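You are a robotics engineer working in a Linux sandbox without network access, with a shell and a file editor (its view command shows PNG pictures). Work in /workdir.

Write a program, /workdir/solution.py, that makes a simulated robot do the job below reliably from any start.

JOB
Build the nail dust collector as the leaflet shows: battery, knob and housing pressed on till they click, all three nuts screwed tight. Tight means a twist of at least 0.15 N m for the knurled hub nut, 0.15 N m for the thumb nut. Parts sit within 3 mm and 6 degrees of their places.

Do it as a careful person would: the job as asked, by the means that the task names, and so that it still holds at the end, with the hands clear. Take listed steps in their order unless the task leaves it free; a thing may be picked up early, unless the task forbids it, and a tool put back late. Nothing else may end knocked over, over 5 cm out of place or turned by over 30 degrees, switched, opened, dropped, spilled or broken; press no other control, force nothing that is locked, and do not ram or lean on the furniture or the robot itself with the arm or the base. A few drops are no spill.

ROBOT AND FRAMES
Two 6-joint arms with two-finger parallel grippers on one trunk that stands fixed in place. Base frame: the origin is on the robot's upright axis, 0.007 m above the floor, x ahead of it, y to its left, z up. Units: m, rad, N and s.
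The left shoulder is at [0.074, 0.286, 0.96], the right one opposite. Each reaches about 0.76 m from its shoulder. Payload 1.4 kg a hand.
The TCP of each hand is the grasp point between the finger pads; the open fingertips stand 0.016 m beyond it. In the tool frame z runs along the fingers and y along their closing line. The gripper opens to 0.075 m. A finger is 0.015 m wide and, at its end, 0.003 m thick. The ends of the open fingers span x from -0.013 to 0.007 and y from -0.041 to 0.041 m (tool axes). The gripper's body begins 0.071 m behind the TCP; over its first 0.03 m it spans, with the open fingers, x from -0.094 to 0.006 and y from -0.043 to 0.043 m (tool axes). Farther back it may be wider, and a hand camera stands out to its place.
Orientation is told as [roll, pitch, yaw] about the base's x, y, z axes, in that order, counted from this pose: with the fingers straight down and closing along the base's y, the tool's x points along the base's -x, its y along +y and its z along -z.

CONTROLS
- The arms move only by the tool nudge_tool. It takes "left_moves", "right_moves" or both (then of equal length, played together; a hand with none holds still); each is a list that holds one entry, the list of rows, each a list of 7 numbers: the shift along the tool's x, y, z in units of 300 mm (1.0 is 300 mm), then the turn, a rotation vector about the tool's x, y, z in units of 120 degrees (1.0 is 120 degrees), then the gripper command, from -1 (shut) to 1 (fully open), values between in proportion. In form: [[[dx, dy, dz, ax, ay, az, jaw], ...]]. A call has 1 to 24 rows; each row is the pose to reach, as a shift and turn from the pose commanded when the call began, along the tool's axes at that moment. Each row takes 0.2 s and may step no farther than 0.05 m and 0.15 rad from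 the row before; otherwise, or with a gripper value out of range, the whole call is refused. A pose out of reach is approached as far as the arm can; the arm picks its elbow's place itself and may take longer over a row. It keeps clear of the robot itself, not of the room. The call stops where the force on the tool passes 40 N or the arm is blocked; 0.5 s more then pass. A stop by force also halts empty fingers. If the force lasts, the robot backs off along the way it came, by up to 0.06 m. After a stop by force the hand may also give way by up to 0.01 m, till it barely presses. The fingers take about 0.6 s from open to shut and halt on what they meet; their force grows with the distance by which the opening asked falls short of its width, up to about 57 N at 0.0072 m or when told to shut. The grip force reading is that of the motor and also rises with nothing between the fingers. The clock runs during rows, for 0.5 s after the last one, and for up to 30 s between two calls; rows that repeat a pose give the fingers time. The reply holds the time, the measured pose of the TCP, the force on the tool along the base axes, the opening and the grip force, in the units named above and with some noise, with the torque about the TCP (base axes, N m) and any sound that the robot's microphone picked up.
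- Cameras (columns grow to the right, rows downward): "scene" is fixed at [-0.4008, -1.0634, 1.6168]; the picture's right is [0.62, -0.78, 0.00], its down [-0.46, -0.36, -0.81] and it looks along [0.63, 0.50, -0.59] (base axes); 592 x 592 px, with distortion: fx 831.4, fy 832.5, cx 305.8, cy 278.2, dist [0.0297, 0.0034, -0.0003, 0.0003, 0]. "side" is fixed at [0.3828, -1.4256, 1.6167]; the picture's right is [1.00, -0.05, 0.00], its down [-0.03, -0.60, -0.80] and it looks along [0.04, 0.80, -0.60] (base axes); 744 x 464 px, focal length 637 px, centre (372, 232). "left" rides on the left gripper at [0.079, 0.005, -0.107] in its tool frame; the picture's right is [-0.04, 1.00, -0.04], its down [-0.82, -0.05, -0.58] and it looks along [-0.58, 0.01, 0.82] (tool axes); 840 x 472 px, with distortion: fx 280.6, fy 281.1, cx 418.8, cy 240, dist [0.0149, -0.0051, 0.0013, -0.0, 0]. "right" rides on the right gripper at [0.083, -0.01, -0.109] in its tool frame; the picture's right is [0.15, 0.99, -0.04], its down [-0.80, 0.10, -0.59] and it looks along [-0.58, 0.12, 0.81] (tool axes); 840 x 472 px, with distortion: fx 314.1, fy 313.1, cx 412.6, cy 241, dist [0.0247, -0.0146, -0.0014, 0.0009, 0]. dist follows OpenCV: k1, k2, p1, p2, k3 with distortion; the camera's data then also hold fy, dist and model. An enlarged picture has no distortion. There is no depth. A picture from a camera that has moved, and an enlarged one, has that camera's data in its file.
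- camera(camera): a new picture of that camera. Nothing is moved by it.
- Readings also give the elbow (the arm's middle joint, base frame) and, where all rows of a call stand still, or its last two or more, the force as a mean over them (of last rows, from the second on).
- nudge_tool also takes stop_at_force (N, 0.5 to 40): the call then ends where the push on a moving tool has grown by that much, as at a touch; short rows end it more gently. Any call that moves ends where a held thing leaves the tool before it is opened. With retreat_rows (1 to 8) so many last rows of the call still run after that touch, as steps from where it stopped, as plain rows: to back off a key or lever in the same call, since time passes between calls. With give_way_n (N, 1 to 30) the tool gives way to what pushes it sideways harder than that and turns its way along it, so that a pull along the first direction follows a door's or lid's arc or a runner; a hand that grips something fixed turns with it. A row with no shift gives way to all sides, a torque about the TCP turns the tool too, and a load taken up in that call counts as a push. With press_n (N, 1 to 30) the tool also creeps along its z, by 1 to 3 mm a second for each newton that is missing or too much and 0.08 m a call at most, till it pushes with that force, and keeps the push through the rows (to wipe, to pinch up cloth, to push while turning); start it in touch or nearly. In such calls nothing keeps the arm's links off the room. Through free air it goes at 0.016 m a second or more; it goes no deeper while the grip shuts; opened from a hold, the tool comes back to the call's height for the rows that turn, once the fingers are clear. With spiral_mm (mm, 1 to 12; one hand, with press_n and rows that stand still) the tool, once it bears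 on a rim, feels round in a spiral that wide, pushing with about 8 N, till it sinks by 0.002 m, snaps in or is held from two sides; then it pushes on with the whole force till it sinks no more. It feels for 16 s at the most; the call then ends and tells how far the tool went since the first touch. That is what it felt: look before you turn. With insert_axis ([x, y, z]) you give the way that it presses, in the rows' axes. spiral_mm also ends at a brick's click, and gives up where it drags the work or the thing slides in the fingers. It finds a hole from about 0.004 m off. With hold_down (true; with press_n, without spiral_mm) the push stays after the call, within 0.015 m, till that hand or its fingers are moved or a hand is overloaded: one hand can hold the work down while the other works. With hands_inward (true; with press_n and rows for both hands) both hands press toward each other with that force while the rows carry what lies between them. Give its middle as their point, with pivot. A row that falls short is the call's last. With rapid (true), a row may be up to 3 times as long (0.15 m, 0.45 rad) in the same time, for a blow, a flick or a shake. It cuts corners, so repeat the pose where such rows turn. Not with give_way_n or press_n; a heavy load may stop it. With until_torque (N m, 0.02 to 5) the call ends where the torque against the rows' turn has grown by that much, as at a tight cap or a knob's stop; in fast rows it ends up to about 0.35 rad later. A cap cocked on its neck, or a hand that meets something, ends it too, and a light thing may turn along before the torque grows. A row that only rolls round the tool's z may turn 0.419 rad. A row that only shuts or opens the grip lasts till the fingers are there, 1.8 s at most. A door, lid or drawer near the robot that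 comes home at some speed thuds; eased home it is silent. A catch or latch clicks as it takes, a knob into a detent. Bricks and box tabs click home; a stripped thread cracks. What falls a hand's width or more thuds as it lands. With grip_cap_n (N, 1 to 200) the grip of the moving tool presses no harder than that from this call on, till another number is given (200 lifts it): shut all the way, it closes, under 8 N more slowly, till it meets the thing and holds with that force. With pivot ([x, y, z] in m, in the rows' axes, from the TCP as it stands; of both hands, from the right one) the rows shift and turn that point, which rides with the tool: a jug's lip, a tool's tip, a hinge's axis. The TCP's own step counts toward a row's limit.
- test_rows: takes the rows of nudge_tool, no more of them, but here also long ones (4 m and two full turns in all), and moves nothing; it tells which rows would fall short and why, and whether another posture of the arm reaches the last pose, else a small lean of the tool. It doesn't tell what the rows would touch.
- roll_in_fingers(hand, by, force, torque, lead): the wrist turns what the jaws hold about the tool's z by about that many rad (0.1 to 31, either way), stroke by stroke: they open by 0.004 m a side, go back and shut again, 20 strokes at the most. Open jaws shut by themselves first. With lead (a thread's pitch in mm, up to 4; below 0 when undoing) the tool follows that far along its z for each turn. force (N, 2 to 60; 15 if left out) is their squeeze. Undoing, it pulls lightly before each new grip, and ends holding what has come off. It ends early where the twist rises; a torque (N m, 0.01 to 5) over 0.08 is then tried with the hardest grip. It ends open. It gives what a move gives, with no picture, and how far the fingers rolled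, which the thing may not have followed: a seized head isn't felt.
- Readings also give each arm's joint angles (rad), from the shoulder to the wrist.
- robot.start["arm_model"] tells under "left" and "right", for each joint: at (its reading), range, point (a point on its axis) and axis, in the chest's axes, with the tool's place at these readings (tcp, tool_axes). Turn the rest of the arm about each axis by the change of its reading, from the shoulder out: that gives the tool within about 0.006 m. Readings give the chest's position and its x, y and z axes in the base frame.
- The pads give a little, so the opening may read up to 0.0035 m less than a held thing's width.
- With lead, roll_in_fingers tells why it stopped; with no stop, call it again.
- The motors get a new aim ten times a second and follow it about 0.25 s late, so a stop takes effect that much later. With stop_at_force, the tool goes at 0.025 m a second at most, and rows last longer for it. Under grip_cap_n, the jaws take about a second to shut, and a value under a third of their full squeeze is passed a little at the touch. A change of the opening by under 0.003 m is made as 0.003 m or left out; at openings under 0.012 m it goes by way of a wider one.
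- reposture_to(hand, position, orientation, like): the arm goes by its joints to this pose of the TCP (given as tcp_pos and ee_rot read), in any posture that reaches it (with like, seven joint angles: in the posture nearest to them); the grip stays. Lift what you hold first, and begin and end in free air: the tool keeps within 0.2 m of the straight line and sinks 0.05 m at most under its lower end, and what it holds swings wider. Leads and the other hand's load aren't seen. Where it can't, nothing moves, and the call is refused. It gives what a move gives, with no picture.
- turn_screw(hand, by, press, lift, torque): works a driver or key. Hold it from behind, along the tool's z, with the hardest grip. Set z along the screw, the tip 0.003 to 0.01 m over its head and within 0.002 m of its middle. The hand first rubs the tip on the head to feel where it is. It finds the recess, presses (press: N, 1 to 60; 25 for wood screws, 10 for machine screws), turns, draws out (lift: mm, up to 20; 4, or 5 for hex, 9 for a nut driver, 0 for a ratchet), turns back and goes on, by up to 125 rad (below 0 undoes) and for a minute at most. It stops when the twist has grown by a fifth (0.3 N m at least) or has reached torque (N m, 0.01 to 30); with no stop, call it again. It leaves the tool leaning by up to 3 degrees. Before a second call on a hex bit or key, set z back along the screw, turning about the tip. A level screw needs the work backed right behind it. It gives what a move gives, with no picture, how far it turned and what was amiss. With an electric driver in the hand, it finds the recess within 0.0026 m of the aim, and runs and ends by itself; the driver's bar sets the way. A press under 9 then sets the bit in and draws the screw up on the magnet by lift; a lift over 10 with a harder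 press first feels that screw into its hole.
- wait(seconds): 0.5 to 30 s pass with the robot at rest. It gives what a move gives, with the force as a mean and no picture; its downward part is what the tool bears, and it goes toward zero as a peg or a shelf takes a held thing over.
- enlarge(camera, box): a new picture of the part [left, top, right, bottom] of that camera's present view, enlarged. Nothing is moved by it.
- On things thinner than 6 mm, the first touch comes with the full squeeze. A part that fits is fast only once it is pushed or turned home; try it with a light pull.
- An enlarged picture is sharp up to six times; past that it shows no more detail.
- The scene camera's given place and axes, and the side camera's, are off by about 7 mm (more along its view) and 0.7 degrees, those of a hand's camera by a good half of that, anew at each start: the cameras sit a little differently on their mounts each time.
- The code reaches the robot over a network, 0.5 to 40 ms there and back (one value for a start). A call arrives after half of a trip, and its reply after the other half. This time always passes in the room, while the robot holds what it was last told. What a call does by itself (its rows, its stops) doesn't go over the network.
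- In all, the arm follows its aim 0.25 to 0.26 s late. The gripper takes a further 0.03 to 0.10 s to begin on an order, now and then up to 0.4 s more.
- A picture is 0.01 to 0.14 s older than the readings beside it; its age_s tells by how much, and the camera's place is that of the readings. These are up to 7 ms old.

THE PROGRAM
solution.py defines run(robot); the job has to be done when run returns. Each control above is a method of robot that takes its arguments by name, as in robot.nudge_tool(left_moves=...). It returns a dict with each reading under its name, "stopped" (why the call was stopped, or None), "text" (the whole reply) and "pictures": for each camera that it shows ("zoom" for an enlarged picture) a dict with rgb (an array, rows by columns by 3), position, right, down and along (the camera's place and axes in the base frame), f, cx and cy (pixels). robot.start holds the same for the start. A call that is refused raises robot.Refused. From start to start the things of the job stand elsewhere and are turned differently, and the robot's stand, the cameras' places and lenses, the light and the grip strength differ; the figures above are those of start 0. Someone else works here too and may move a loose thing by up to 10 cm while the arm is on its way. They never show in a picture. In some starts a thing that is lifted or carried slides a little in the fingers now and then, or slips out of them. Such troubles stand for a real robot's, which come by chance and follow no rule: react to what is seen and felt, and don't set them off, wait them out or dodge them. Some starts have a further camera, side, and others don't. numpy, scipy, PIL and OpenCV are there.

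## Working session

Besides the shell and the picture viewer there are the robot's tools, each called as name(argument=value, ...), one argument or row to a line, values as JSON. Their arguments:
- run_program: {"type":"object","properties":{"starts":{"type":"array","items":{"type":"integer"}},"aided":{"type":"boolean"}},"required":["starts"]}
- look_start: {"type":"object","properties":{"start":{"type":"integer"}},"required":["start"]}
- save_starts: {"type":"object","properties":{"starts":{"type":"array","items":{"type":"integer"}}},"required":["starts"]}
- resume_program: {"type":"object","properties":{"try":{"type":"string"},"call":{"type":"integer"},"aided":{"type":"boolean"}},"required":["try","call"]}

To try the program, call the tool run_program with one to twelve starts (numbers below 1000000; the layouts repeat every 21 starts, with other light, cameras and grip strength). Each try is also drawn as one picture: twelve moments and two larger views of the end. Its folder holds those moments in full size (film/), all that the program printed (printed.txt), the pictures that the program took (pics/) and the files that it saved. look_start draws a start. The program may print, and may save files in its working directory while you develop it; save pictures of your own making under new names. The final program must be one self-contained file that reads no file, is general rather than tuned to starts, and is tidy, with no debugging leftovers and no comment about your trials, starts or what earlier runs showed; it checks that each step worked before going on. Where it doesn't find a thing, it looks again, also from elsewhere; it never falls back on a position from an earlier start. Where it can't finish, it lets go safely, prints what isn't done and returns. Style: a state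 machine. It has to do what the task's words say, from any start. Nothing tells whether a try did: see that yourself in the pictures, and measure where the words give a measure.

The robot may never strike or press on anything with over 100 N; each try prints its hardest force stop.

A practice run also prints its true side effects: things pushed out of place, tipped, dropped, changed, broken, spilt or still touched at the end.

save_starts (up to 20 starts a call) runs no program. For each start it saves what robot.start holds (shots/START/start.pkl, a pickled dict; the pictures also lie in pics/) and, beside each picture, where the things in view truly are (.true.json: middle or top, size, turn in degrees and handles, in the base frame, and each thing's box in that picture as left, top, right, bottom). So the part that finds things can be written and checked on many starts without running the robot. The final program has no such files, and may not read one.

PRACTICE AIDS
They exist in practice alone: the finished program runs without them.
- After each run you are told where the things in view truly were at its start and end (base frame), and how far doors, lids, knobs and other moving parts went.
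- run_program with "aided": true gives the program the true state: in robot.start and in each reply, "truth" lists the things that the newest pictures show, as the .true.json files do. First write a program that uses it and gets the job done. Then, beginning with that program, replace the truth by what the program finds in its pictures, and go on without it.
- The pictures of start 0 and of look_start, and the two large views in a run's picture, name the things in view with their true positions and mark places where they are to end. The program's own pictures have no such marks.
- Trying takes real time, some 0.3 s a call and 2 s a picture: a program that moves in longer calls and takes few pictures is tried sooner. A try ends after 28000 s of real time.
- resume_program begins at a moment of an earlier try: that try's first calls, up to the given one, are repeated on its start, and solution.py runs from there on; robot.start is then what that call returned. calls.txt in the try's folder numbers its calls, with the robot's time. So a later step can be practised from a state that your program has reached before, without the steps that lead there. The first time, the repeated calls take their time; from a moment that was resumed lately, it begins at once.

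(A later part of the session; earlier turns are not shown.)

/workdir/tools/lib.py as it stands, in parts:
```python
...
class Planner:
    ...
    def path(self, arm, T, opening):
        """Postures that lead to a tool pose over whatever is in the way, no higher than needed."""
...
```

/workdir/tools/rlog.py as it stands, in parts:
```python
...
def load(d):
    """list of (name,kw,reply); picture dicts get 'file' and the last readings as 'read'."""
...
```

run_program(
  starts=[33,54,75,96,40,82],
  aided=true,
)

```text
start 33: the program crashed; ended at 4 s after 2 calls; force stops 1, the hardest at 40 N; side effects: none; picture: runs/012_start33/film.png
truly, at the start (base frame, m): collector chassis middle [0.507, -0.332, 0.764], turned -105.0 degrees; fan damper middle [0.578, 0.182, 0.748], turned 89.0 degrees; fan damper middle [0.38, -0.126, 0.756], turned 159.0 degrees; fan damper middle [0.505, 0.16, 0.748], turned 68.0 degrees; fan damper middle [0.635, -0.277, 0.748], turned 76.0 degrees; fan motor middle [0.48, -0.114, 0.774], turned -68.0 degrees; impeller middle [0.347, -0.322, 0.751], turned 152.0 degrees; pleated filter middle [0.485, -0.526, 0.763], turned -118.0 degrees; top grille middle [0.477, -0.698, 0.759], turned -53.0 degrees; battery pack middle [0.338, -0.439, 0.767], turned 87.0 degrees; speed knob middle [0.281, -0.753, 0.75], turned 86.0 degrees; knurled hub nut middle [0.302, -0.471, 0.756], turned -58.0 degrees; fan housing middle [0.561, 0.004, 0.795], turned -126.0 degrees; thumb nut middle [0.266, -0.405, 0.749], turned 59.0 degrees; thumb nut middle [0.225, -0.736, 0.749], turned -97.0 degrees; fan board middle [0.522, -0.047, 0.746], turned -103.0 degrees
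truly, at the end (base frame, m): collector chassis middle [0.507, -0.332, 0.764], turned -105.0 degrees; fan damper middle [0.578, 0.182, 0.748], turned 89.0 degrees; fan damper middle [0.38, -0.126, 0.756], turned 159.0 degrees; fan damper middle [0.505, 0.16, 0.748], turned 68.0 degrees; fan damper middle [0.635, -0.277, 0.748], turned 76.0 degrees; fan motor middle [0.48, -0.114, 0.774], turned -68.0 degrees; impeller middle [0.347, -0.322, 0.751], turned 152.0 degrees; pleated filter middle [0.485, -0.526, 0.763], turned -118.0 degrees; top grille middle [0.477, -0.698, 0.759], turned -53.0 degrees; battery pack middle [0.338, -0.439, 0.767], turned 87.0 degrees; speed knob middle [0.281, -0.753, 0.75], turned 86.0 degrees; knurled hub nut middle [0.302, -0.471, 0.756], turned -58.0 degrees; fan housing middle [0.561, 0.004, 0.795], turned -126.0 degrees; thumb nut middle [0.266, -0.405, 0.749], turned 59.0 degrees; thumb nut middle [0.225, -0.736, 0.749], turned -97.0 degrees; filter board middle [0.397, -0.586, 0.746], turned -108.0 degrees
Traceback (most recent call last):
  File "solution.py", line 1380, in run
    arm.follow(pl.path(arm, pose(ch.middle - d * r + UP * z, hand_axes(heading(d) + y, .3)), .075)); w.find_fingers(arm); w.look(arm.camera, [ch])
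    ~~~~~~~~~~^^^^^^^^^^^^^^^^^^^^^^^^^^^^^^^^^^^^^^^^^^^^^^^^^^^^^^^^^^^^^^^^^^^^^^^^^^^^^^^^^^^^^
  File "solution.py", line 865, in follow
    raise Setback(f"the {self.side} arm was stopped on its way")
<run_path>.Setback: the right arm was stopped on its way

start 54: the program ran to its end; ended at 68 s after 87 calls; force stops 0; side effects: none; picture: runs/012_start54/film.png
truly, at the start (base frame, m): collector chassis middle [0.507, -0.332, 0.764], turned -105.0 degrees; fan damper middle [0.578, 0.182, 0.748], turned 89.0 degrees; fan damper middle [0.38, -0.126, 0.756], turned 159.0 degrees; fan damper middle [0.505, 0.16, 0.748], turned 68.0 degrees; fan damper middle [0.635, -0.277, 0.748], turned 76.0 degrees; fan motor middle [0.48, -0.114, 0.774], turned -68.0 degrees; impeller middle [0.347, -0.322, 0.751], turned 152.0 degrees; pleated filter middle [0.485, -0.526, 0.763], turned -118.0 degrees; top grille middle [0.477, -0.698, 0.759], turned -53.0 degrees; battery pack middle [0.338, -0.439, 0.767], turned 87.0 degrees; speed knob middle [0.281, -0.753, 0.75], turned 86.0 degrees; knurled hub nut middle [0.302, -0.471, 0.756], turned -58.0 degrees; fan housing middle [0.561, 0.004, 0.795], turned -126.0 degrees; thumb nut middle [0.266, -0.405, 0.749], turned 59.0 degrees; thumb nut middle [0.225, -0.736, 0.749], turned -97.0 degrees; fan board middle [0.522, -0.047, 0.746], turned -103.0 degrees
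truly, at the end (base frame, m): collector chassis middle [0.508, -0.333, 0.764], turned -105.0 degrees; fan damper middle [0.578, 0.182, 0.748], turned 89.0 degrees; fan damper middle [0.38, -0.126, 0.756], turned 159.0 degrees; fan damper middle [0.505, 0.16, 0.748], turned 68.0 degrees; fan damper middle [0.635, -0.277, 0.748], turned 76.0 degrees; fan motor middle [0.48, -0.114, 0.774], turned -68.0 degrees; impeller middle [0.347, -0.322, 0.751], turned 152.0 degrees; pleated filter middle [0.485, -0.526, 0.763], turned -118.0 degrees; top grille middle [0.477, -0.698, 0.759], turned -53.0 degrees; battery pack middle [0.338, -0.439, 0.767], turned 87.0 degrees; speed knob middle [0.281, -0.753, 0.75], turned 86.0 degrees; knurled hub nut middle [0.302, -0.471, 0.756], turned -58.0 degrees; fan housing middle [0.515, -0.306, 0.8], turned -105.0 degrees; thumb nut middle [0.266, -0.405, 0.749], turned 59.0 degrees; thumb nut middle [0.225, -0.736, 0.749], turned -97.0 degrees; filter board middle [0.397, -0.586, 0.746], turned -108.0 degrees

start 75: the program ran to its end; ended at 62 s after 84 calls; force stops 0; side effects: none; picture: runs/012_start75/film.png
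truly, at the start (base frame, m): collector chassis middle [0.506, -0.332, 0.764], turned -105.0 degrees; fan damper middle [0.578, 0.182, 0.748], turned 89.0 degrees; fan damper middle [0.38, -0.126, 0.756], turned 159.0 degrees; fan damper middle [0.505, 0.16, 0.748], turned 68.0 degrees; fan damper middle [0.635, -0.277, 0.748], turned 76.0 degrees; fan motor middle [0.48, -0.114, 0.774], turned -68.0 degrees; impeller middle [0.347, -0.322, 0.751], turned 152.0 degrees; pleated filter middle [0.485, -0.526, 0.763], turned -118.0 degrees; top grille middle [0.476, -0.698, 0.759], turned -53.0 degrees; battery pack middle [0.338, -0.439, 0.767], turned 86.0 degrees; speed knob middle [0.281, -0.753, 0.75], turned 86.0 degrees; knurled hub nut middle [0.302, -0.471, 0.756], turned -58.0 degrees; fan housing middle [0.561, 0.004, 0.795], turned -126.0 degrees; thumb nut middle [0.266, -0.406, 0.749], turned 59.0 degrees; thumb nut middle [0.225, -0.736, 0.749], turned -97.0 degrees; fan board middle [0.522, -0.048, 0.746], turned -103.0 degrees
truly, at the end (base frame, m): collector chassis middle [0.506, -0.332, 0.764], turned -105.0 degrees; fan damper middle [0.38, -0.126, 0.756], turned 159.0 degrees; fan damper middle [0.635, -0.277, 0.748], turned 76.0 degrees; fan motor middle [0.48, -0.114, 0.774], turned -68.0 degrees; impeller middle [0.347, -0.322, 0.751], turned 152.0 degrees; pleated filter middle [0.485, -0.526, 0.763], turned -118.0 degrees; top grille middle [0.476, -0.698, 0.759], turned -53.0 degrees; battery pack middle [0.338, -0.439, 0.767], turned 86.0 degrees; speed knob middle [0.281, -0.753, 0.75], turned 86.0 degrees; knurled hub nut middle [0.302, -0.471, 0.756], turned -58.0 degrees; fan housing middle [0.52, -0.307, 0.803], turned -105.0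 degrees; thumb nut middle [0.266, -0.406, 0.749], turned 59.0 degrees; thumb nut middle [0.225, -0.736, 0.749], turned -97.0 degrees; filter board middle [0.397, -0.586, 0.746], turned -108.0 degrees; dust collector leaflet middle [0.755, -0.379, 0.875], turned -99.0 degrees; fan board middle [0.522, -0.048, 0.746], turned -103.0 degrees

start 96: the program ran to its end; ended at 85 s after 101 calls; force stops 0; side effects: none; picture: runs/012_start96/film.png
truly, at the start (base frame, m): collector chassis middle [0.506, -0.332, 0.764], turned -105.0 degrees; fan damper middle [0.578, 0.182, 0.748], turned 89.0 degrees; fan damper middle [0.38, -0.126, 0.756], turned 159.0 degrees; fan damper middle [0.505, 0.16, 0.748], turned 68.0 degrees; fan damper middle [0.635, -0.277, 0.748], turned 76.0 degrees; fan motor middle [0.48, -0.114, 0.774], turned -68.0 degrees; impeller middle [0.347, -0.322, 0.751], turned 152.0 degrees; pleated filter middle [0.485, -0.526, 0.763], turned -118.0 degrees; top grille middle [0.476, -0.698, 0.759], turned -53.0 degrees; battery pack middle [0.338, -0.439, 0.767], turned 86.0 degrees; speed knob middle [0.281, -0.753, 0.75], turned 86.0 degrees; knurled hub nut middle [0.302, -0.471, 0.756], turned -58.0 degrees; fan housing middle [0.561, 0.004, 0.795], turned -126.0 degrees; thumb nut middle [0.266, -0.406, 0.749], turned 59.0 degrees; thumb nut middle [0.225, -0.736, 0.749], turned -97.0 degrees; fan board middle [0.522, -0.048, 0.746], turned -103.0 degrees
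truly, at the end (base frame, m): collector chassis middle [0.506, -0.332, 0.764], turned -105.0 degrees; fan damper middle [0.578, 0.182, 0.748], turned 89.0 degrees; fan damper middle [0.38, -0.126, 0.756], turned 159.0 degrees; fan damper middle [0.505, 0.16, 0.748], turned 68.0 degrees; fan damper middle [0.635, -0.277, 0.748], turned 76.0 degrees; fan motor middle [0.48, -0.114, 0.774], turned -68.0 degrees; impeller middle [0.347, -0.322, 0.751], turned 152.0 degrees; pleated filter middle [0.485, -0.526, 0.763], turned -118.0 degrees; top grille middle [0.514, -0.306, 0.836], turned 74.0 degrees; battery pack middle [0.338, -0.439, 0.767], turned 87.0 degrees; speed knob middle [0.281, -0.753, 0.75], turned 86.0 degrees; knurled hub nut middle [0.302, -0.471, 0.756], turned -58.0 degrees; fan housing middle [0.514, -0.306, 0.799], turned -106.0 degrees; thumb nut middle [0.266, -0.406, 0.749], turned 59.0 degrees; thumb nut middle [0.225, -0.736, 0.749], turned -97.0 degrees; dust collector leaflet middle [0.755, -0.379, 0.875], turned -99.0 degrees

start 40: the program ran to its end; ended at 56 s after 71 calls; force stops 1, the hardest at 41 N; side effects: dust shell is still touched; picture: runs/012_start40/film.png
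truly, at the start (base frame, m): collector chassis middle [0.507, -0.207, 0.752], turned -93.0 degrees; fan damper middle [0.34, 0.068, 0.744], turned -16.0 degrees; fan damper middle [0.362, 0.105, 0.744], turned 15.0 degrees; fan damper middle [0.644, -0.12, 0.736], turned 107.0 degrees; fan motor middle [0.374, -0.274, 0.753], turned -179.0 degrees; impeller middle [0.566, -0.024, 0.747], turned 89.0 degrees; pleated filter middle [0.575, -0.395, 0.751], turned 169.0 degrees; top grille middle [0.626, -0.546, 0.747], turned -172.0 degrees; battery pack middle [0.39, -0.432, 0.755], turned 84.0 degrees; speed knob middle [0.323, -0.447, 0.739], turned -74.0 degrees; knurled hub nut middle [0.338, -0.609, 0.737], turned 118.0 degrees; fan housing middle [0.532, 0.109, 0.781], turned -176.0 degrees; thumb nut middle [0.659, -0.265, 0.737], turned -177.0 degrees; thumb nut middle [0.486, -0.693, 0.737], turned 93.0 degrees; filter board middle [0.505, -0.473, 0.735], turned -88.0 degrees; teal t-shirt middle [0.551, -0.869, 0.74], its own corners (two of the hem, then the upper outer ends) [[0.363, -0.804, 0.739], [0.363, -0.933, 0.74], [0.516, -0.829, 0.74], [0.508, -0.907, 0.736]], the middle of its top edge [0.401, -0.87, 0.737], 32% lying open
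truly, at the end (base frame, m): collector chassis middle [0.508, -0.207, 0.752], turned -94.0 degrees; fan damper middle [0.34, 0.068, 0.744], turned -16.0 degrees; fan damper middle [0.362, 0.105, 0.744], turned 15.0 degrees; fan damper middle [0.644, -0.12, 0.736], turned 107.0 degrees; fan damper middle [0.52, 0.247, 0.736], turned -138.0 degrees; fan motor middle [0.374, -0.274, 0.753], turned -179.0 degrees; impeller middle [0.566, -0.024, 0.747], turned 89.0 degrees; pleated filter middle [0.575, -0.395, 0.751], turned 169.0 degrees; top grille middle [0.626, -0.546, 0.747], turned -172.0 degrees; battery pack middle [0.39, -0.432, 0.755], turned 84.0 degrees; speed knob middle [0.323, -0.447, 0.739], turned -74.0 degrees; knurled hub nut middle [0.338, -0.609, 0.737], turned 118.0 degrees; fan housing middle [0.509, -0.181, 0.786], turned 87.0 degrees; thumb nut middle [0.659, -0.265, 0.737], turned -177.0 degrees; thumb nut middle [0.486, -0.693, 0.737], turned 93.0 degrees; fan board middle [0.472, 0.05, 0.735], turned -94.0 degrees

start 82: the program ran to its end; ended at 86 s after 106 calls; force stops 0; side effects: none; picture: runs/012_start82/film.png
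truly, at the start (base frame, m): collector chassis middle [0.507, -0.207, 0.752], turned -93.0 degrees; fan damper middle [0.34, 0.068, 0.744], turned -16.0 degrees; fan damper middle [0.362, 0.105, 0.744], turned 15.0 degrees; fan damper middle [0.644, -0.12, 0.736], turned 107.0 degrees; fan damper middle [0.52, 0.247, 0.736], turned -138.0 degrees; fan motor middle [0.374, -0.274, 0.753], turned -179.0 degrees; impeller middle [0.566, -0.024, 0.747], turned 89.0 degrees; pleated filter middle [0.575, -0.395, 0.751], turned 169.0 degrees; top grille middle [0.626, -0.546, 0.747], turned -172.0 degrees; battery pack middle [0.39, -0.432, 0.755], turned 84.0 degrees; speed knob middle [0.323, -0.447, 0.739], turned -74.0 degrees; knurled hub nut middle [0.338, -0.609, 0.737], turned 118.0 degrees; fan housing middle [0.532, 0.109, 0.781], turned -176.0 degrees; thumb nut middle [0.659, -0.265, 0.737], turned -177.0 degrees; thumb nut middle [0.486, -0.693, 0.737], turned 93.0 degrees; filter board middle [0.505, -0.473, 0.735], turned -88.0 degrees
truly, at the end (base frame, m): collector chassis middle [0.507, -0.207, 0.752], turned -93.0 degrees; fan damper middle [0.34, 0.068, 0.744], turned -16.0 degrees; fan damper middle [0.362, 0.105, 0.744], turned 15.0 degrees; fan damper middle [0.644, -0.12, 0.736], turned 107.0 degrees; fan damper middle [0.52, 0.247, 0.736], turned -138.0 degrees; fan motor middle [0.374, -0.274, 0.753], turned -179.0 degrees; impeller middle [0.566, -0.024, 0.747], turned 89.0 degrees; pleated filter middle [0.575, -0.395, 0.751], turned 169.0 degrees; top grille middle [0.509, -0.18, 0.821], turned -93.0 degrees; battery pack middle [0.39, -0.432, 0.755], turned 85.0 degrees; speed knob middle [0.323, -0.447, 0.739], turned -74.0 degrees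; knurled hub nut middle [0.338, -0.609, 0.737], turned 118.0 degrees; fan housing middle [0.508, -0.181, 0.785], turned 87.0 degrees; thumb nut middle [0.659, -0.265, 0.737], turned -177.0 degrees; thumb nut middle [0.486, -0.693, 0.737], turned 93.0 degrees; fan board middle [0.472, 0.05, 0.735], turned -94.0 degrees
```

```bash
cd /workdir; for s in 33 54 75 40 96 82; do echo == $s; grep -E "pry|two|CALL|=====|left|Error|Setback|pressed|width" runs/012_start$s/my.txt | sed 's/  */ /g; s/ch \[[^]]*\] [-0-9.]*//; s/lag \[[^]]*\]//; s/^\[[^]]*\]//; s/ d \[[^]]*\]//' | cut -c1-200 | head -36; done
```

```text
== 33
 CALL nudge_tool {} | stopped in row 1 (left hand): the force on the tool passed its limit at 40 N (the readings are from after the stop); the commanded pose is now the measured one {}
== 54
 ===== housing 2.5017390261771344 21.0 0.039838314056396484
 width 0.0032 0.003960100953862699 59.5 []
 pry 0 F [-2.2 -0.8 8.5] M [0.12, -0.05, 0.13] Mc [0.03, 0.35, 0.14] 0.0032 [0.513, -0.305, 0.8] [0.754, 0.846] 1 [0.507, -0.332, 0.764] [-5.6 -0.7 4.4 -1.2 22.5 -4. ]
 pry 1 F [-3.7 -0.8 6.4] M [0.16, 0.04, 0.06] Mc [0.1, 0.17, 0.04] 0.0032 [0.513, -0.305, 0.8] [0.754, 0.845] 1 [0.507, -0.332, 0.764] [-4.9 -2.3 5. -4.1 21.3 -4.9]
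 pry 2 F [-2.5 1.3 8.8] M [0.25, 0.04, 0.16] Mc [-0.04, 0.42, 0.02] 0.0032 [0.513, -0.305, 0.8] [0.754, 0.845] 1 [0.507, -0.332, 0.764] [-4.8 -3.7 4.6 -9.2 17.3 -7.9]
 pry 3 F [-8.5 2.2 9.5] M [0.33, -0.05, 0.26] Mc [-0.05, -0.1, -0.07] 0.0032 [0.514, -0.305, 0.8] [0.754, 0.845] 1 [0.507, -0.332, 0.764] [ -4.3 -4. 4.6 -11.8 16.9 -9. ]
 pry 4 F [-10.2 1.5 12.9] M [0.46, -0.05, 0.29] Mc [0.06, -0.02, -0.03] 0.0032 [0.514, -0.305, 0.799] [0.754, 0.845] 1 [0.507, -0.332, 0.764] [ -3.9 -4.1 4. -14. 20.9 -9.1]
 pry 5 F [-10.6 2.7 15. ] M [0.44, -0.01, 0.32] Mc [-0.12, 0.14, -0.1] 0.0032 [0.514, -0.305, 0.799] [0.754, 0.845] 1 [0.507, -0.332, 0.764] [ -4. -4.9 3.7 -16.7 20.4 -9.5]
 pry 6 F [-8.5 3.4 22.7] M [0.41, 0.13, 0.35] Mc [-0.39, 0.95, -0.07] 0.0032 [0.514, -0.305, 0.799] [0.754, 0.845] 1 [0.507, -0.332, 0.764] [ -3.8 -5.6 3.2 -20.1 21.6 -12.6]
 pry 7 F [-10.1 2.9 22.5] M [0.54, 0.13, 0.42] Mc [-0.22, 0.8, -0.01] 0.0032 [0.514, -0.305, 0.799] [0.754, 0.844] 1 [0.507, -0.332, 0.764] [ -3.3 -5.8 3.2 -22.4 21.8 -12.5]
 pry 8 F [-14.1 4. 25. ] M [0.54, 0.08, 0.52] Mc [-0.38, 0.59, -0.08] 0.0032 [0.514, -0.305, 0.799] [0.754, 0.844] 1 [0.507, -0.332, 0.764] [ -3. -6.3 2.9 -23.8 23.2 -13.1]
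 pry 9 F [-15.1 7.1 26.4] M [0.46, 0.13, 0.55] Mc [-0.75, 0.62, -0.28] 0.0032 [0.515, -0.305, 0.798] [0.754, 0.843] 0 [0.507, -0.332, 0.764] [ -1.6 -7. 2.9 -26.2 21. -13.3]
 pry 10 F [-18. 5.6 28.4] M [0.5, 0.15, 0.62] Mc [-0.64, 0.53, -0.18] 0.0033 [0.515, -0.305, 0.798] [0.754, 0.843] 0 [0.507, -0.332, 0.764] [ -1.2 -7. 2.6 -30.6 20.8 -16.4]
 pry 11 F [-15.2 7. 30.8] M [0.41, 0.37, 0.56] Mc [-0.93, 1.12, -0.27] 0.0033 [0.515, -0.305, 0.798] [0.754, 0.843] 0 [0.507, -0.332, 0.764] [ -1.2 -7.8 2.5 -34.5 18.1 -16.7]
 pry 12 F [-16.2 8.1 29.6] M [0.41, 0.27, 0.67] Mc [-0.98, 0.86, -0.25] 0.0033 [0.515, -0.305, 0.798] [0.754, 0.843] 0 [0.507, -0.332, 0.764] [ -1. -7.8 2.6 -38. 21.9 -19.4]
 pry 13 F [-16.6 7.3 32. ] M [0.41, 0.34, 0.68] Mc [-0.99, 1.04, -0.2] 0.0033 [0.515, -0.305, 0.798] [0.754, 0.843] 0 [0.507, -0.332, 0.764] [ -0.5 -8. 2.4 -40.5 19.8 -20.7]
 pry 14 F [-21.6 9.4 26.3] M [0.53, 0.12, 0.69] Mc [-0.89, 0.05, -0.45] 0.0033 [0.515, -0.305, 0.798] [0.754, 0.843] 0 [0.507, -0.332, 0.764] [ -0.1 -8. 2.9 -47.4 27.6 -21.4]
 pry 15 F [-15.9 7.3 24.3] M [0.68, 0.31, 0.67] Mc [-0.52, 0.57, -0.19] 0.0033 [0.515, -0.305, 0.798] [0.754, 0.843] 0 [0.507, -0.332, 0.764] [ -0.3 -7.9 3.2 -55.3 24.2 -21.3]
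 left misfit [0. 2.2 6.8] true rel [-28.2 -0.2 36.4] 13.2 -105.0 0  F [ 2.1 -0.6 0.5] M [-0.01, -0.03, 0.01]  0.013
== 75
 ===== housing 3.260421943525664 28.0 0.033757925033569336
 width 0.0073 0.007901208464945292 58.6 []
 pry 0 F [-2.6 -1.5 11.7] M [0.15, 0.11, 0.01] Mc [-0.37, 0.27, -0.08] 0.0073 [0.52, -0.307, 0.803] [0.753, 0.853] 4 [0.506, -0.332, 0.764] [ 2.3 -1.9 4.7 -14. -10. 0.8]
 pry 1 F [-4.6 -1.9 4.6] M [-0.09, -0.32, -0.02] Mc [-0.22, -0.46, -0.21] 0.0073 [0.52, -0.307, 0.803] [0.753, 0.853] 4 [0.506, -0.332, 0.764] [ 2.5 -1.3 5.5 -10.9 -10.7 4. ]
 pry 2 F [-0.3 -2. 7.5] M [0.07, -0.02, -0.07] Mc [-0.2, 0.16, -0.03] 0.0073 [0.52, -0.307, 0.803] [0.753, 0.853] 4 [0.506, -0.332, 0.764] [ 2.1 -1.2 5.2 -10.8 -13.3 4.3]
 pry 3 F [-3.1 -3.3 12.2] M [0.0, -0.24, -0.06] Mc [-0.43, -0.09, -0.13] 0.0073 [0.52, -0.307, 0.803] [0.753, 0.853] 4 [0.506, -0.332, 0.764] [ 1.9 -0.7 4.2 -7.8 -10. 7. ]
 pry 4 F [-2.1 -6.9 18. ] M [0.23, -0.13, -0.06] Mc [-0.27, 0.23, 0.02] 0.0073 [0.52, -0.307, 0.803] [0.753, 0.853] 4 [0.506, -0.332, 0.764] [ 2.1 0.6 3.3 -10.2 -6.6 10.6]
 pry 5 F [-4.2 -9.5 18.5] M [0.38, -0.24, -0.12] Mc [0.01, 0.03, -0.07] 0.0073 [0.52, -0.307, 0.803] [0.753, 0.853] 4 [0.506, -0.332, 0.764] [ 1.8 1.2 3.4 -16.8 -5.8 10.5]
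 pry 6 F [-7.4 -6.7 22.7] M [0.1, -0.54, -0.21] Mc [-0.64, -0.32, -0.39] 0.0073 [0.52, -0.307, 0.803] [0.753, 0.853] 4 [0.506, -0.332, 0.764] [ 1.3 1. 2.5 -16.7 -1.7 12.1]
 pry 7 F [-5.4 -9. 24.7] M [0.36, -0.34, -0.24] Mc [-0.35, 0.07, -0.24] 0.0073 [0.52, -0.307, 0.803] [0.753, 0.853] 4 [0.506, -0.332, 0.764] [ 0.3 1.9 1.4 -13.7 7.4 14.9]
 pry 8 F [ -4.9 -12.5 26.2] M [0.37, -0.36, -0.21] Mc [-0.23, 0.22, -0.05] 0.0073 [0.52, -0.307, 0.803] [0.753, 0.853] 4 [0.506, -0.332, 0.764] [ -2.6 3.1 -2.3 -11.9 21.2 16.5]
 pry 9 F [ -3.4 -11.6 25.9] M [0.43, -0.18, -0.3] Mc [-0.22, 0.51, -0.08] 0.0073 [0.52, -0.307, 0.803] [0.753, 0.853] 4 [0.506, -0.332, 0.764] [ -4. 3.2 -4.2 -12.8 27.6 20.7]
 pry 10 F [ -6.4 -15.2 29.7] M [0.51, -0.45, -0.38] Mc [-0.14, 0.22, -0.18] 0.0073 [0.52, -0.307, 0.803] [0.753, 0.853] 4 [0.506, -0.332, 0.764] [ -4. 3.7 -4.7 -16.9 31.5 23.3]
 pry 11 F [ -2.9 -12.4 29.7] M [0.37, -0.37, -0.37] Mc [-0.43, 0.47, -0.1] 0.0076 [0.52, -0.307, 0.803] [0.753, 0.853] 4 [0.506, -0.332, 0.764] [ -4.2 3.2 -5. -20. 34.5 20.7]
 pry 12 F [ -5.6 -13.3 29.5] M [0.5, -0.59, -0.4] Mc [-0.24, 0.11, -0.22] 0.0076 [0.52, -0.307, 0.803] [0.753, 0.853] 4 [0.506, -0.332, 0.764] [ -4. 3.5 -4.8 -21.3 34.7 21.3]
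 pry 13 F [ -4.4 -14.9 30.8] M [0.51, -0.42, -0.33] Mc [-0.21, 0.39, -0.04] 0.0076 [0.52, -0.307, 0.803] [0.753, 0.853] 4 [0.506, -0.332, 0.764] [ -4.3 3.9 -5.2 -22.3 34.2 20.3]
 pry 14 F [ -3.2 -14. 28.9] M [0.49, -0.39, -0.28] Mc [-0.18, 0.42, 0.04] 0.0076 [0.52, -0.307, 0.803] [0.753, 0.853] 4 [0.506, -0.332, 0.764] [ -4.3 3.9 -5.1 -25. 32.3 20.3]
 pry 15 F [ -5.6 -13.8 28.8] M [0.33, -0.76, -0.42] Mc [-0.36, -0.07, -0.22] 0.0076 [0.52, -0.307, 0.803] [0.753, 0.853] 4 [0.506, -0.332, 0.764] [ -4.2 3.6 -5.1 -23.7 38.5 21.5]
 left misfit [ 2.3 7.3 85.6] true rel [-28.2 7.2 39.6] 11.2 -105.0 4  F [-0.7 -0.3 -0.7] M [-0.01, -0.02, 0.02]  0.0174
== 40
 ===== housing 4.658003849849895 35.0 0.025487422943115234
 width 0.0068 0.0075679205159766135 59.0 []
 pry 0 F [-0.9 2.8 8.5] M [-0.33, 0.29, -0.11] Mc [-0.03, 0.35, -0.1] 0.0068 [0.508, -0.181, 0.786] [0.742, 0.83] 1 [0.507, -0.207, 0.752] [-1.8 -0.1 2.6 15. 6. 2.5]
 pry 1 F [1.1 2.4 8.9] M [-0.51, 0.17, -0.07] Mc [-0.16, 0.35, -0.16] 0.0072 [0.508, -0.181, 0.786] [0.742, 0.829] 1 [0.507, -0.207, 0.752] [-2.1 0.3 2.1 34.9 5.4 8.4]
 pry 2 F [-2.3 3.4 12.4] M [-0.65, 0.18, -0.03] Mc [-0.17, 0.21, 0.05] 0.0072 [0.508, -0.181, 0.785] [0.742, 0.829] 1 [0.507, -0.207, 0.752] [-2.1 -0.5 1.2 63.5 5. 14. ]
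 pry 3 F [-2.8 1.3 12. ] M [-0.63, 0.06, 0.05] Mc [-0.05, 0.06, 0.18] 0.0076 [0.508, -0.182, 0.786] [0.742, 0.829] 1 [0.507, -0.207, 0.752] [-2.3 -0.6 0.7 88.8 -2.1 18.8]
 pry 4 F [-3.9 2.3 15.3] M [-0.79, -0.09, -0.05] Mc [-0.09, -0.1, 0.13] 0.0076 [0.509, -0.182, 0.785] [0.742, 0.829] 0 [0.507, -0.207, 0.752] [ -2.4 -0.8 0. 107.2 0.4 23.1]
 pry 5 F [-2.6 2.7 17.3] M [-0.73, -0.01, -0.05] Mc [0.06, 0.1, 0.05] 0.0079 [0.509, -0.181, 0.785] [0.742, 0.827] 0 [0.507, -0.207, 0.752] [ -3. -1. -1.9 132.9 2.9 26.5]
 pry 6 F [-4.4 2.8 20. ] M [-0.83, -0.16, -0.14] Mc [0.09, -0.09, 0.05] 0.0083 [0.509, -0.181, 0.785] [0.742, 0.827] 0 [0.507, -0.207, 0.752] [ -3.9 -1.7 -2.9 157.8 4.1 27.8]
 pry 7 F [-4.2 3.4 21.4] M [-0.86, -0.31, -0.1] Mc [0.1, -0.18, 0.07] 0.009 [0.509, -0.181, 0.785] [0.742, 0.827] 0 [0.507, -0.207, 0.752] [ -4.8 -2.1 -4.6 188. 4.7 30.6]
 pry 8 F [-6.8 2.5 24.4] M [-0.8, -0.43, -0.15] Mc [0.36, -0.33, 0.16] 0.0094 [0.509, -0.181, 0.785] [0.742, 0.827] 0 [0.507, -0.207, 0.752] [ -6.1 -2.4 -7.6 214.6 18.6 29. ]
 pry 9 F [-5.4 3.4 25.3] M [-0.97, -0.54, -0.14] Mc [0.18, -0.3, 0.07] 0.0097 [0.509, -0.181, 0.785] [0.742, 0.827] 0 [0.507, -0.207, 0.752] [ -8. -3.6 -11. 242.1 25.9 29.9]
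 pry 10 F [-1.8 6.3 26.1] M [-1.47, 0.02, -0.19] Mc [-0.41, 0.46, -0.22] 0.0101 [0.509, -0.181, 0.785] [0.742, 0.827] 0 [0.507, -0.207, 0.752] [ -8.6 -3.9 -12.2 265.7 22.3 32.6]
 pry 11 F [-3.7 6.4 32.1] M [-1.84, -0.01, -0.38] Mc [-0.48, 0.47, -0.32] 0.0104 [0.509, -0.181, 0.785] [0.742, 0.827] 0 [0.507, -0.207, 0.752] [ -8.6 -4.3 -13.1 282.6 24.9 33.3]
 pry 12 F [-4.8 5.1 35.5] M [-1.85, -0.04, -0.31] Mc [-0.28, 0.47, -0.17] 0.0115 [0.509, -0.181, 0.785] [0.742, 0.827] 0 [0.507, -0.207, 0.752] [ -8.7 -4.9 -14.1 310.6 20.9 32.8]
 CALL nudge_tool {} | stopped in row 5 (right hand): the force on the tool passed its limit at 41 N (the readings are from after the stop); the commanded pose is now the measured one {}
 pry 13 F [-10.3 2.2 20.4] M [-1.55, 0.13, -0.66] Mc [-0.56, -0.2, -0.12] 0.0126 [0.51, -0.181, 0.785] [0.742, 0.827] 0 [0.508, -0.207, 0.752] [ 0.4 -0.6 -2.5 352.8 -19.6 53.2]
 left misfit [ 1.5 1.6 32.9] true rel [-27.5 -0.9 36. ] 12.7 87.0 0  F [-0.3 1.1 -1.5] M [0.0, -0.03, 0.0]  0.0169
== 96
 ===== housing 3.265236366482829 28.0 0.037656307220458984
 width 0.0074 0.007933006167839186 59.3 []
 left misfit [ 0.8 1.9 15.1] true rel [-27.5 1. 36.4] 13.1 -105.0 0  F [ 0. 0.7 -2. ] M [-0.02, -0.03, 0.01]  0.0175
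 ===== grille 3.432680332829417 28.0 0.010823249816894531
 width 0.0583 0.059342216933409256 59.2 []
 pressed misfit [ 0.3 0.6 16.1] true rel [-27.5 1. 73.9] 87.0 75.0 0  F [ 1.3 -1.6 11.1] M [-0.14, 0.2, 0.03]  0.0583
 pressed misfit [ 0.4 0.5 16.3] true rel [-27.2 0. 73.8] 86.0 74.0 0  F [-1.1 -1.2 10.7] M [-0.09, 0.24, 0.02]  0.0583
 CALL nudge_tool {} | None {'heard': 'snap'}
 pressed misfit [ 0.1 0.4 14.2] true rel [-27.2 0. 72.8] 86.0 74.0 0  F [ 0.8 -3.3 13.9] M [0.12, 1.11, 0.4]  0.0583
 left misfit [1.1 1.5 4.8] true rel [-27.5 1. 72.8] 86.0 74.0 0  F [-1.1 -0.3 -1.7] M [-0.02, -0.05, -0.01]  0.0684
== 82
 ===== housing 4.640587059853287 35.0 0.027820587158203125
 width 0.007 0.007582865340550095 58.8 []
 left misfit [ 1.8 1.3 20.2] true rel [-27.7 0.7 36.1] 13.8 87.0 0  F [-0.3 0.9 -2.2] M [0.0, -0.04, 0.01]  0.017
 ===== grille 6.071792853186546 41.0 0.01623678207397461
 width 0.0554 0.05654848226230614 58.8 []
 pressed misfit [ 0.8 1.1 16.2] true rel [-28.7 0.6 74.3] 87.0 -93.0 0  F [ 0.4 -0.8 7. ] M [-0.29, -0.03, -0.03]  0.0554
 pressed misfit [ 0.9 0.9 19.2] true rel [-28.7 0.6 74.3] 87.0 -93.0 0  F [-1.4 -1.5 8.3] M [-0.27, -0.04, -0.02]  0.0554
 pressed misfit [ 0.7 0.9 24.1] true rel [-28.7 0.6 73.2] 85.9 -93.0 0  F [-0.3 -2.1 11. ] M [-0.31, 0.03, 0.0]  0.0554
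 CALL nudge_tool {} | None {'heard': 'snap'}
 pressed misfit [ 1.1 0.6 23.5] true rel [-28.7 0.6 73.2] 85.9 -93.0 0  F [-3.8 -3.8 13.2] M [-0.22, -0.56, -0.24]  0.0554
 left misfit [ 0.3 1.4 11.2] true rel [-28.7 0.6 73.2] 85.9 -93.0 0  F [ 0.7 0.2 -1.5] M [0.03, -0.05, 0.02]  0.0655
```

```bash
cd /workdir && export OMP_NUM_THREADS=1; python3 - <<'E'
import sys; sys.path.insert(0,'tools')
from lib import *
import rlog
for d in ('012_start33','011_start33'):
    L=rlog.load(d)
    for n,kw,r in L[:3]: print(d,n,[(k,len(v[0])) for k,v in kw.items()],r['time'],[r[h+k] for h in ('left','right') for k in ('_tcp_pos','_contact_force')],r['left_joint angles'])
for d in ['012_start54','012_start40','012_start96']:
    L=rlog.load(d)
    for i,(n,kw,r) in enumerate(L):
        if 'heard' in r.get('text',''): print(d,i,n,r.get('heard'))
E
python3 tools/show.py 012_start54 3 640 36r 012_start40 32r 012_start75 40r 012_start96 24r 48r 012_start82 50r; tail -3 runs/012_start96/my.txt | cut -c1-100;  grep -E "servo|down" runs/012_start75/my.txt | sed 's/  */ /g' | cut -c1-150
```

```text
012_start33 start [] 0.0 [[0.2724, -0.0188, 0.9652], [-0.1, 0.3, -0.3], [0.2586, -0.2982, 0.9916], [-0.9, 0.0, 0.3]] [0.892, 0.545, 0.0, 1.187, 1.405, 1.567, 0.89]
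012_start33 nudge_tool [('left_moves', 13)] 3.2 [[0.3369, 0.3382, 1.0199], [12.0, -32.9, 19.5], [0.2585, -0.2983, 0.9916], [-0.7, -0.5, -0.1]] [-0.372, -0.148, 0.0, 1.852, 1.082, 1.089, -0.318]
012_start33 nudge_tool [('right_moves', 8)] 3.7 [[0.3407, 0.3289, 1.0248], [0.2, -1.7, 2.0], [0.2585, -0.2982, 0.9916], [-0.9, -0.6, -1.1]] [-0.37, -0.152, 0.0, 1.855, 1.07, 1.028, -0.298]
011_start33 start [] 0.0 [[0.2724, -0.0188, 0.9652], [-0.1, 0.3, -0.3], [0.2586, -0.2982, 0.9916], [-0.9, 0.0, 0.3]] [0.892, 0.545, 0.0, 1.187, 1.405, 1.567, 0.89]
011_start33 nudge_tool [('left_moves', 13)] 3.2 [[0.3368, 0.3382, 1.0197], [10.6, -31.8, 17.1], [0.2585, -0.2983, 0.9916], [-0.8, -0.5, -0.2]] [-0.372, -0.152, 0.0, 1.857, 1.077, 1.087, -0.318]
011_start33 nudge_tool [('right_moves', 8)] 5.3 [[0.3367, 0.3384, 1.0198], [11.0, -31.3, 17.3], [0.4049, -0.3252, 0.9257], [-2.0, 0.5, -0.9]] [-0.374, -0.152, 0.0, 1.857, 1.079, 1.087, -0.318]
012_start96 94 nudge_tool snap
[101 p48 85s]     sight right housing NO 0.49 sh 0.13 su 1 [0. 0. 0. 0. 0. 0.] err [-0.6  4.8  4.4] 
[101 p48 85s]     sight right grille ok 0.75 sh 0.81 su 0 [-0.4 -0.6 -1.2  2.2 -1.3  4.7] err [-0.7 
[101 p48 85s] left misfit [1.1 1.5 4.8] true rel [-27.5   1.   72.8] 86.0 74.0 0 ch [0.506, -0.332, 
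[24 p13 20s] servo [ 5. 2.4 -16.4 2.1 -20.4 4.6] [-0.7 0.4 0.1]
[26 p14 22s] servo [-0.2 0.2 0.6 0.8 -7.1 -4.3] [-0.1 0.4 -1. ]
[28 p15 23s] servo [ 0.6 -0.5 2.1 -2.1 -4.7 -5.8] [ 0.9 -0.8 -1.3]
[30 p16 24s] servo [ 0.2 -0.8 1.5 -0.1 -5.9 -1.8] [ 0.8 -0.9 -1.6]
[32 p17 26s] servo [-0.2 -1. 0.7 -3.4 -2.1 2.1] [ 1.1 0. -2.4]
[34 p18 27s] servo [ 0.3 -1. 0.4 -2.1 -2.6 0.2] [ 0.5 0.3 -2.2]
[36 p19 28s] servo [ 0.1 -0.3 -0.1 1.8 5.4 0.9] [ 2. 0. -1.9]
[38 p20 30s] down misfit [ 1.8 10.6 11.2] true rel [-28.1 3. 44.7] 20.3 -105.0 1 ch [0.506, -0.332, 0.764] -105.0 F [ 0.5 -0.2 0.8] M [0.05, 0.12, 0.0
[40 p21 31s] down misfit [ 2.2 9.9 12.8] true rel [-28.1 3. 44.7] 20.3 -105.0 1 ch [0.506, -0.332, 0.764] -105.0 F [-3.1 -0.4 4.4] M [0.09, 0.18, 0.02
[42 p22 33s] down misfit [ 2.2 8.9 20.8] true rel [-28.4 4. 43.7] 19.3 -105.0 1 ch [0.506, -0.332, 0.764] -105.0 F [-0.4 -1.2 4.4] M [0.1, 0.25, 0.04]
[44 p23 35s] down misfit [ 2.1 6.3 58.8] true rel [-27.9 6.2 40.6] 13.2 -106.0 3 ch [0.506, -0.332, 0.764] -105.0 F [-0.6 -0.9 5.7] M [0.18, 0.3, 0.08
[46 p24 36s] down misfit [ 2.3 5.1 79.1] true rel [-28.2 7.2 39.6] 11.2 -105.0 4 ch [0.506, -0.332, 0.764] -105.0 F [-5. -0.5 11. ] M [0.23, -0.01, 0.
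```

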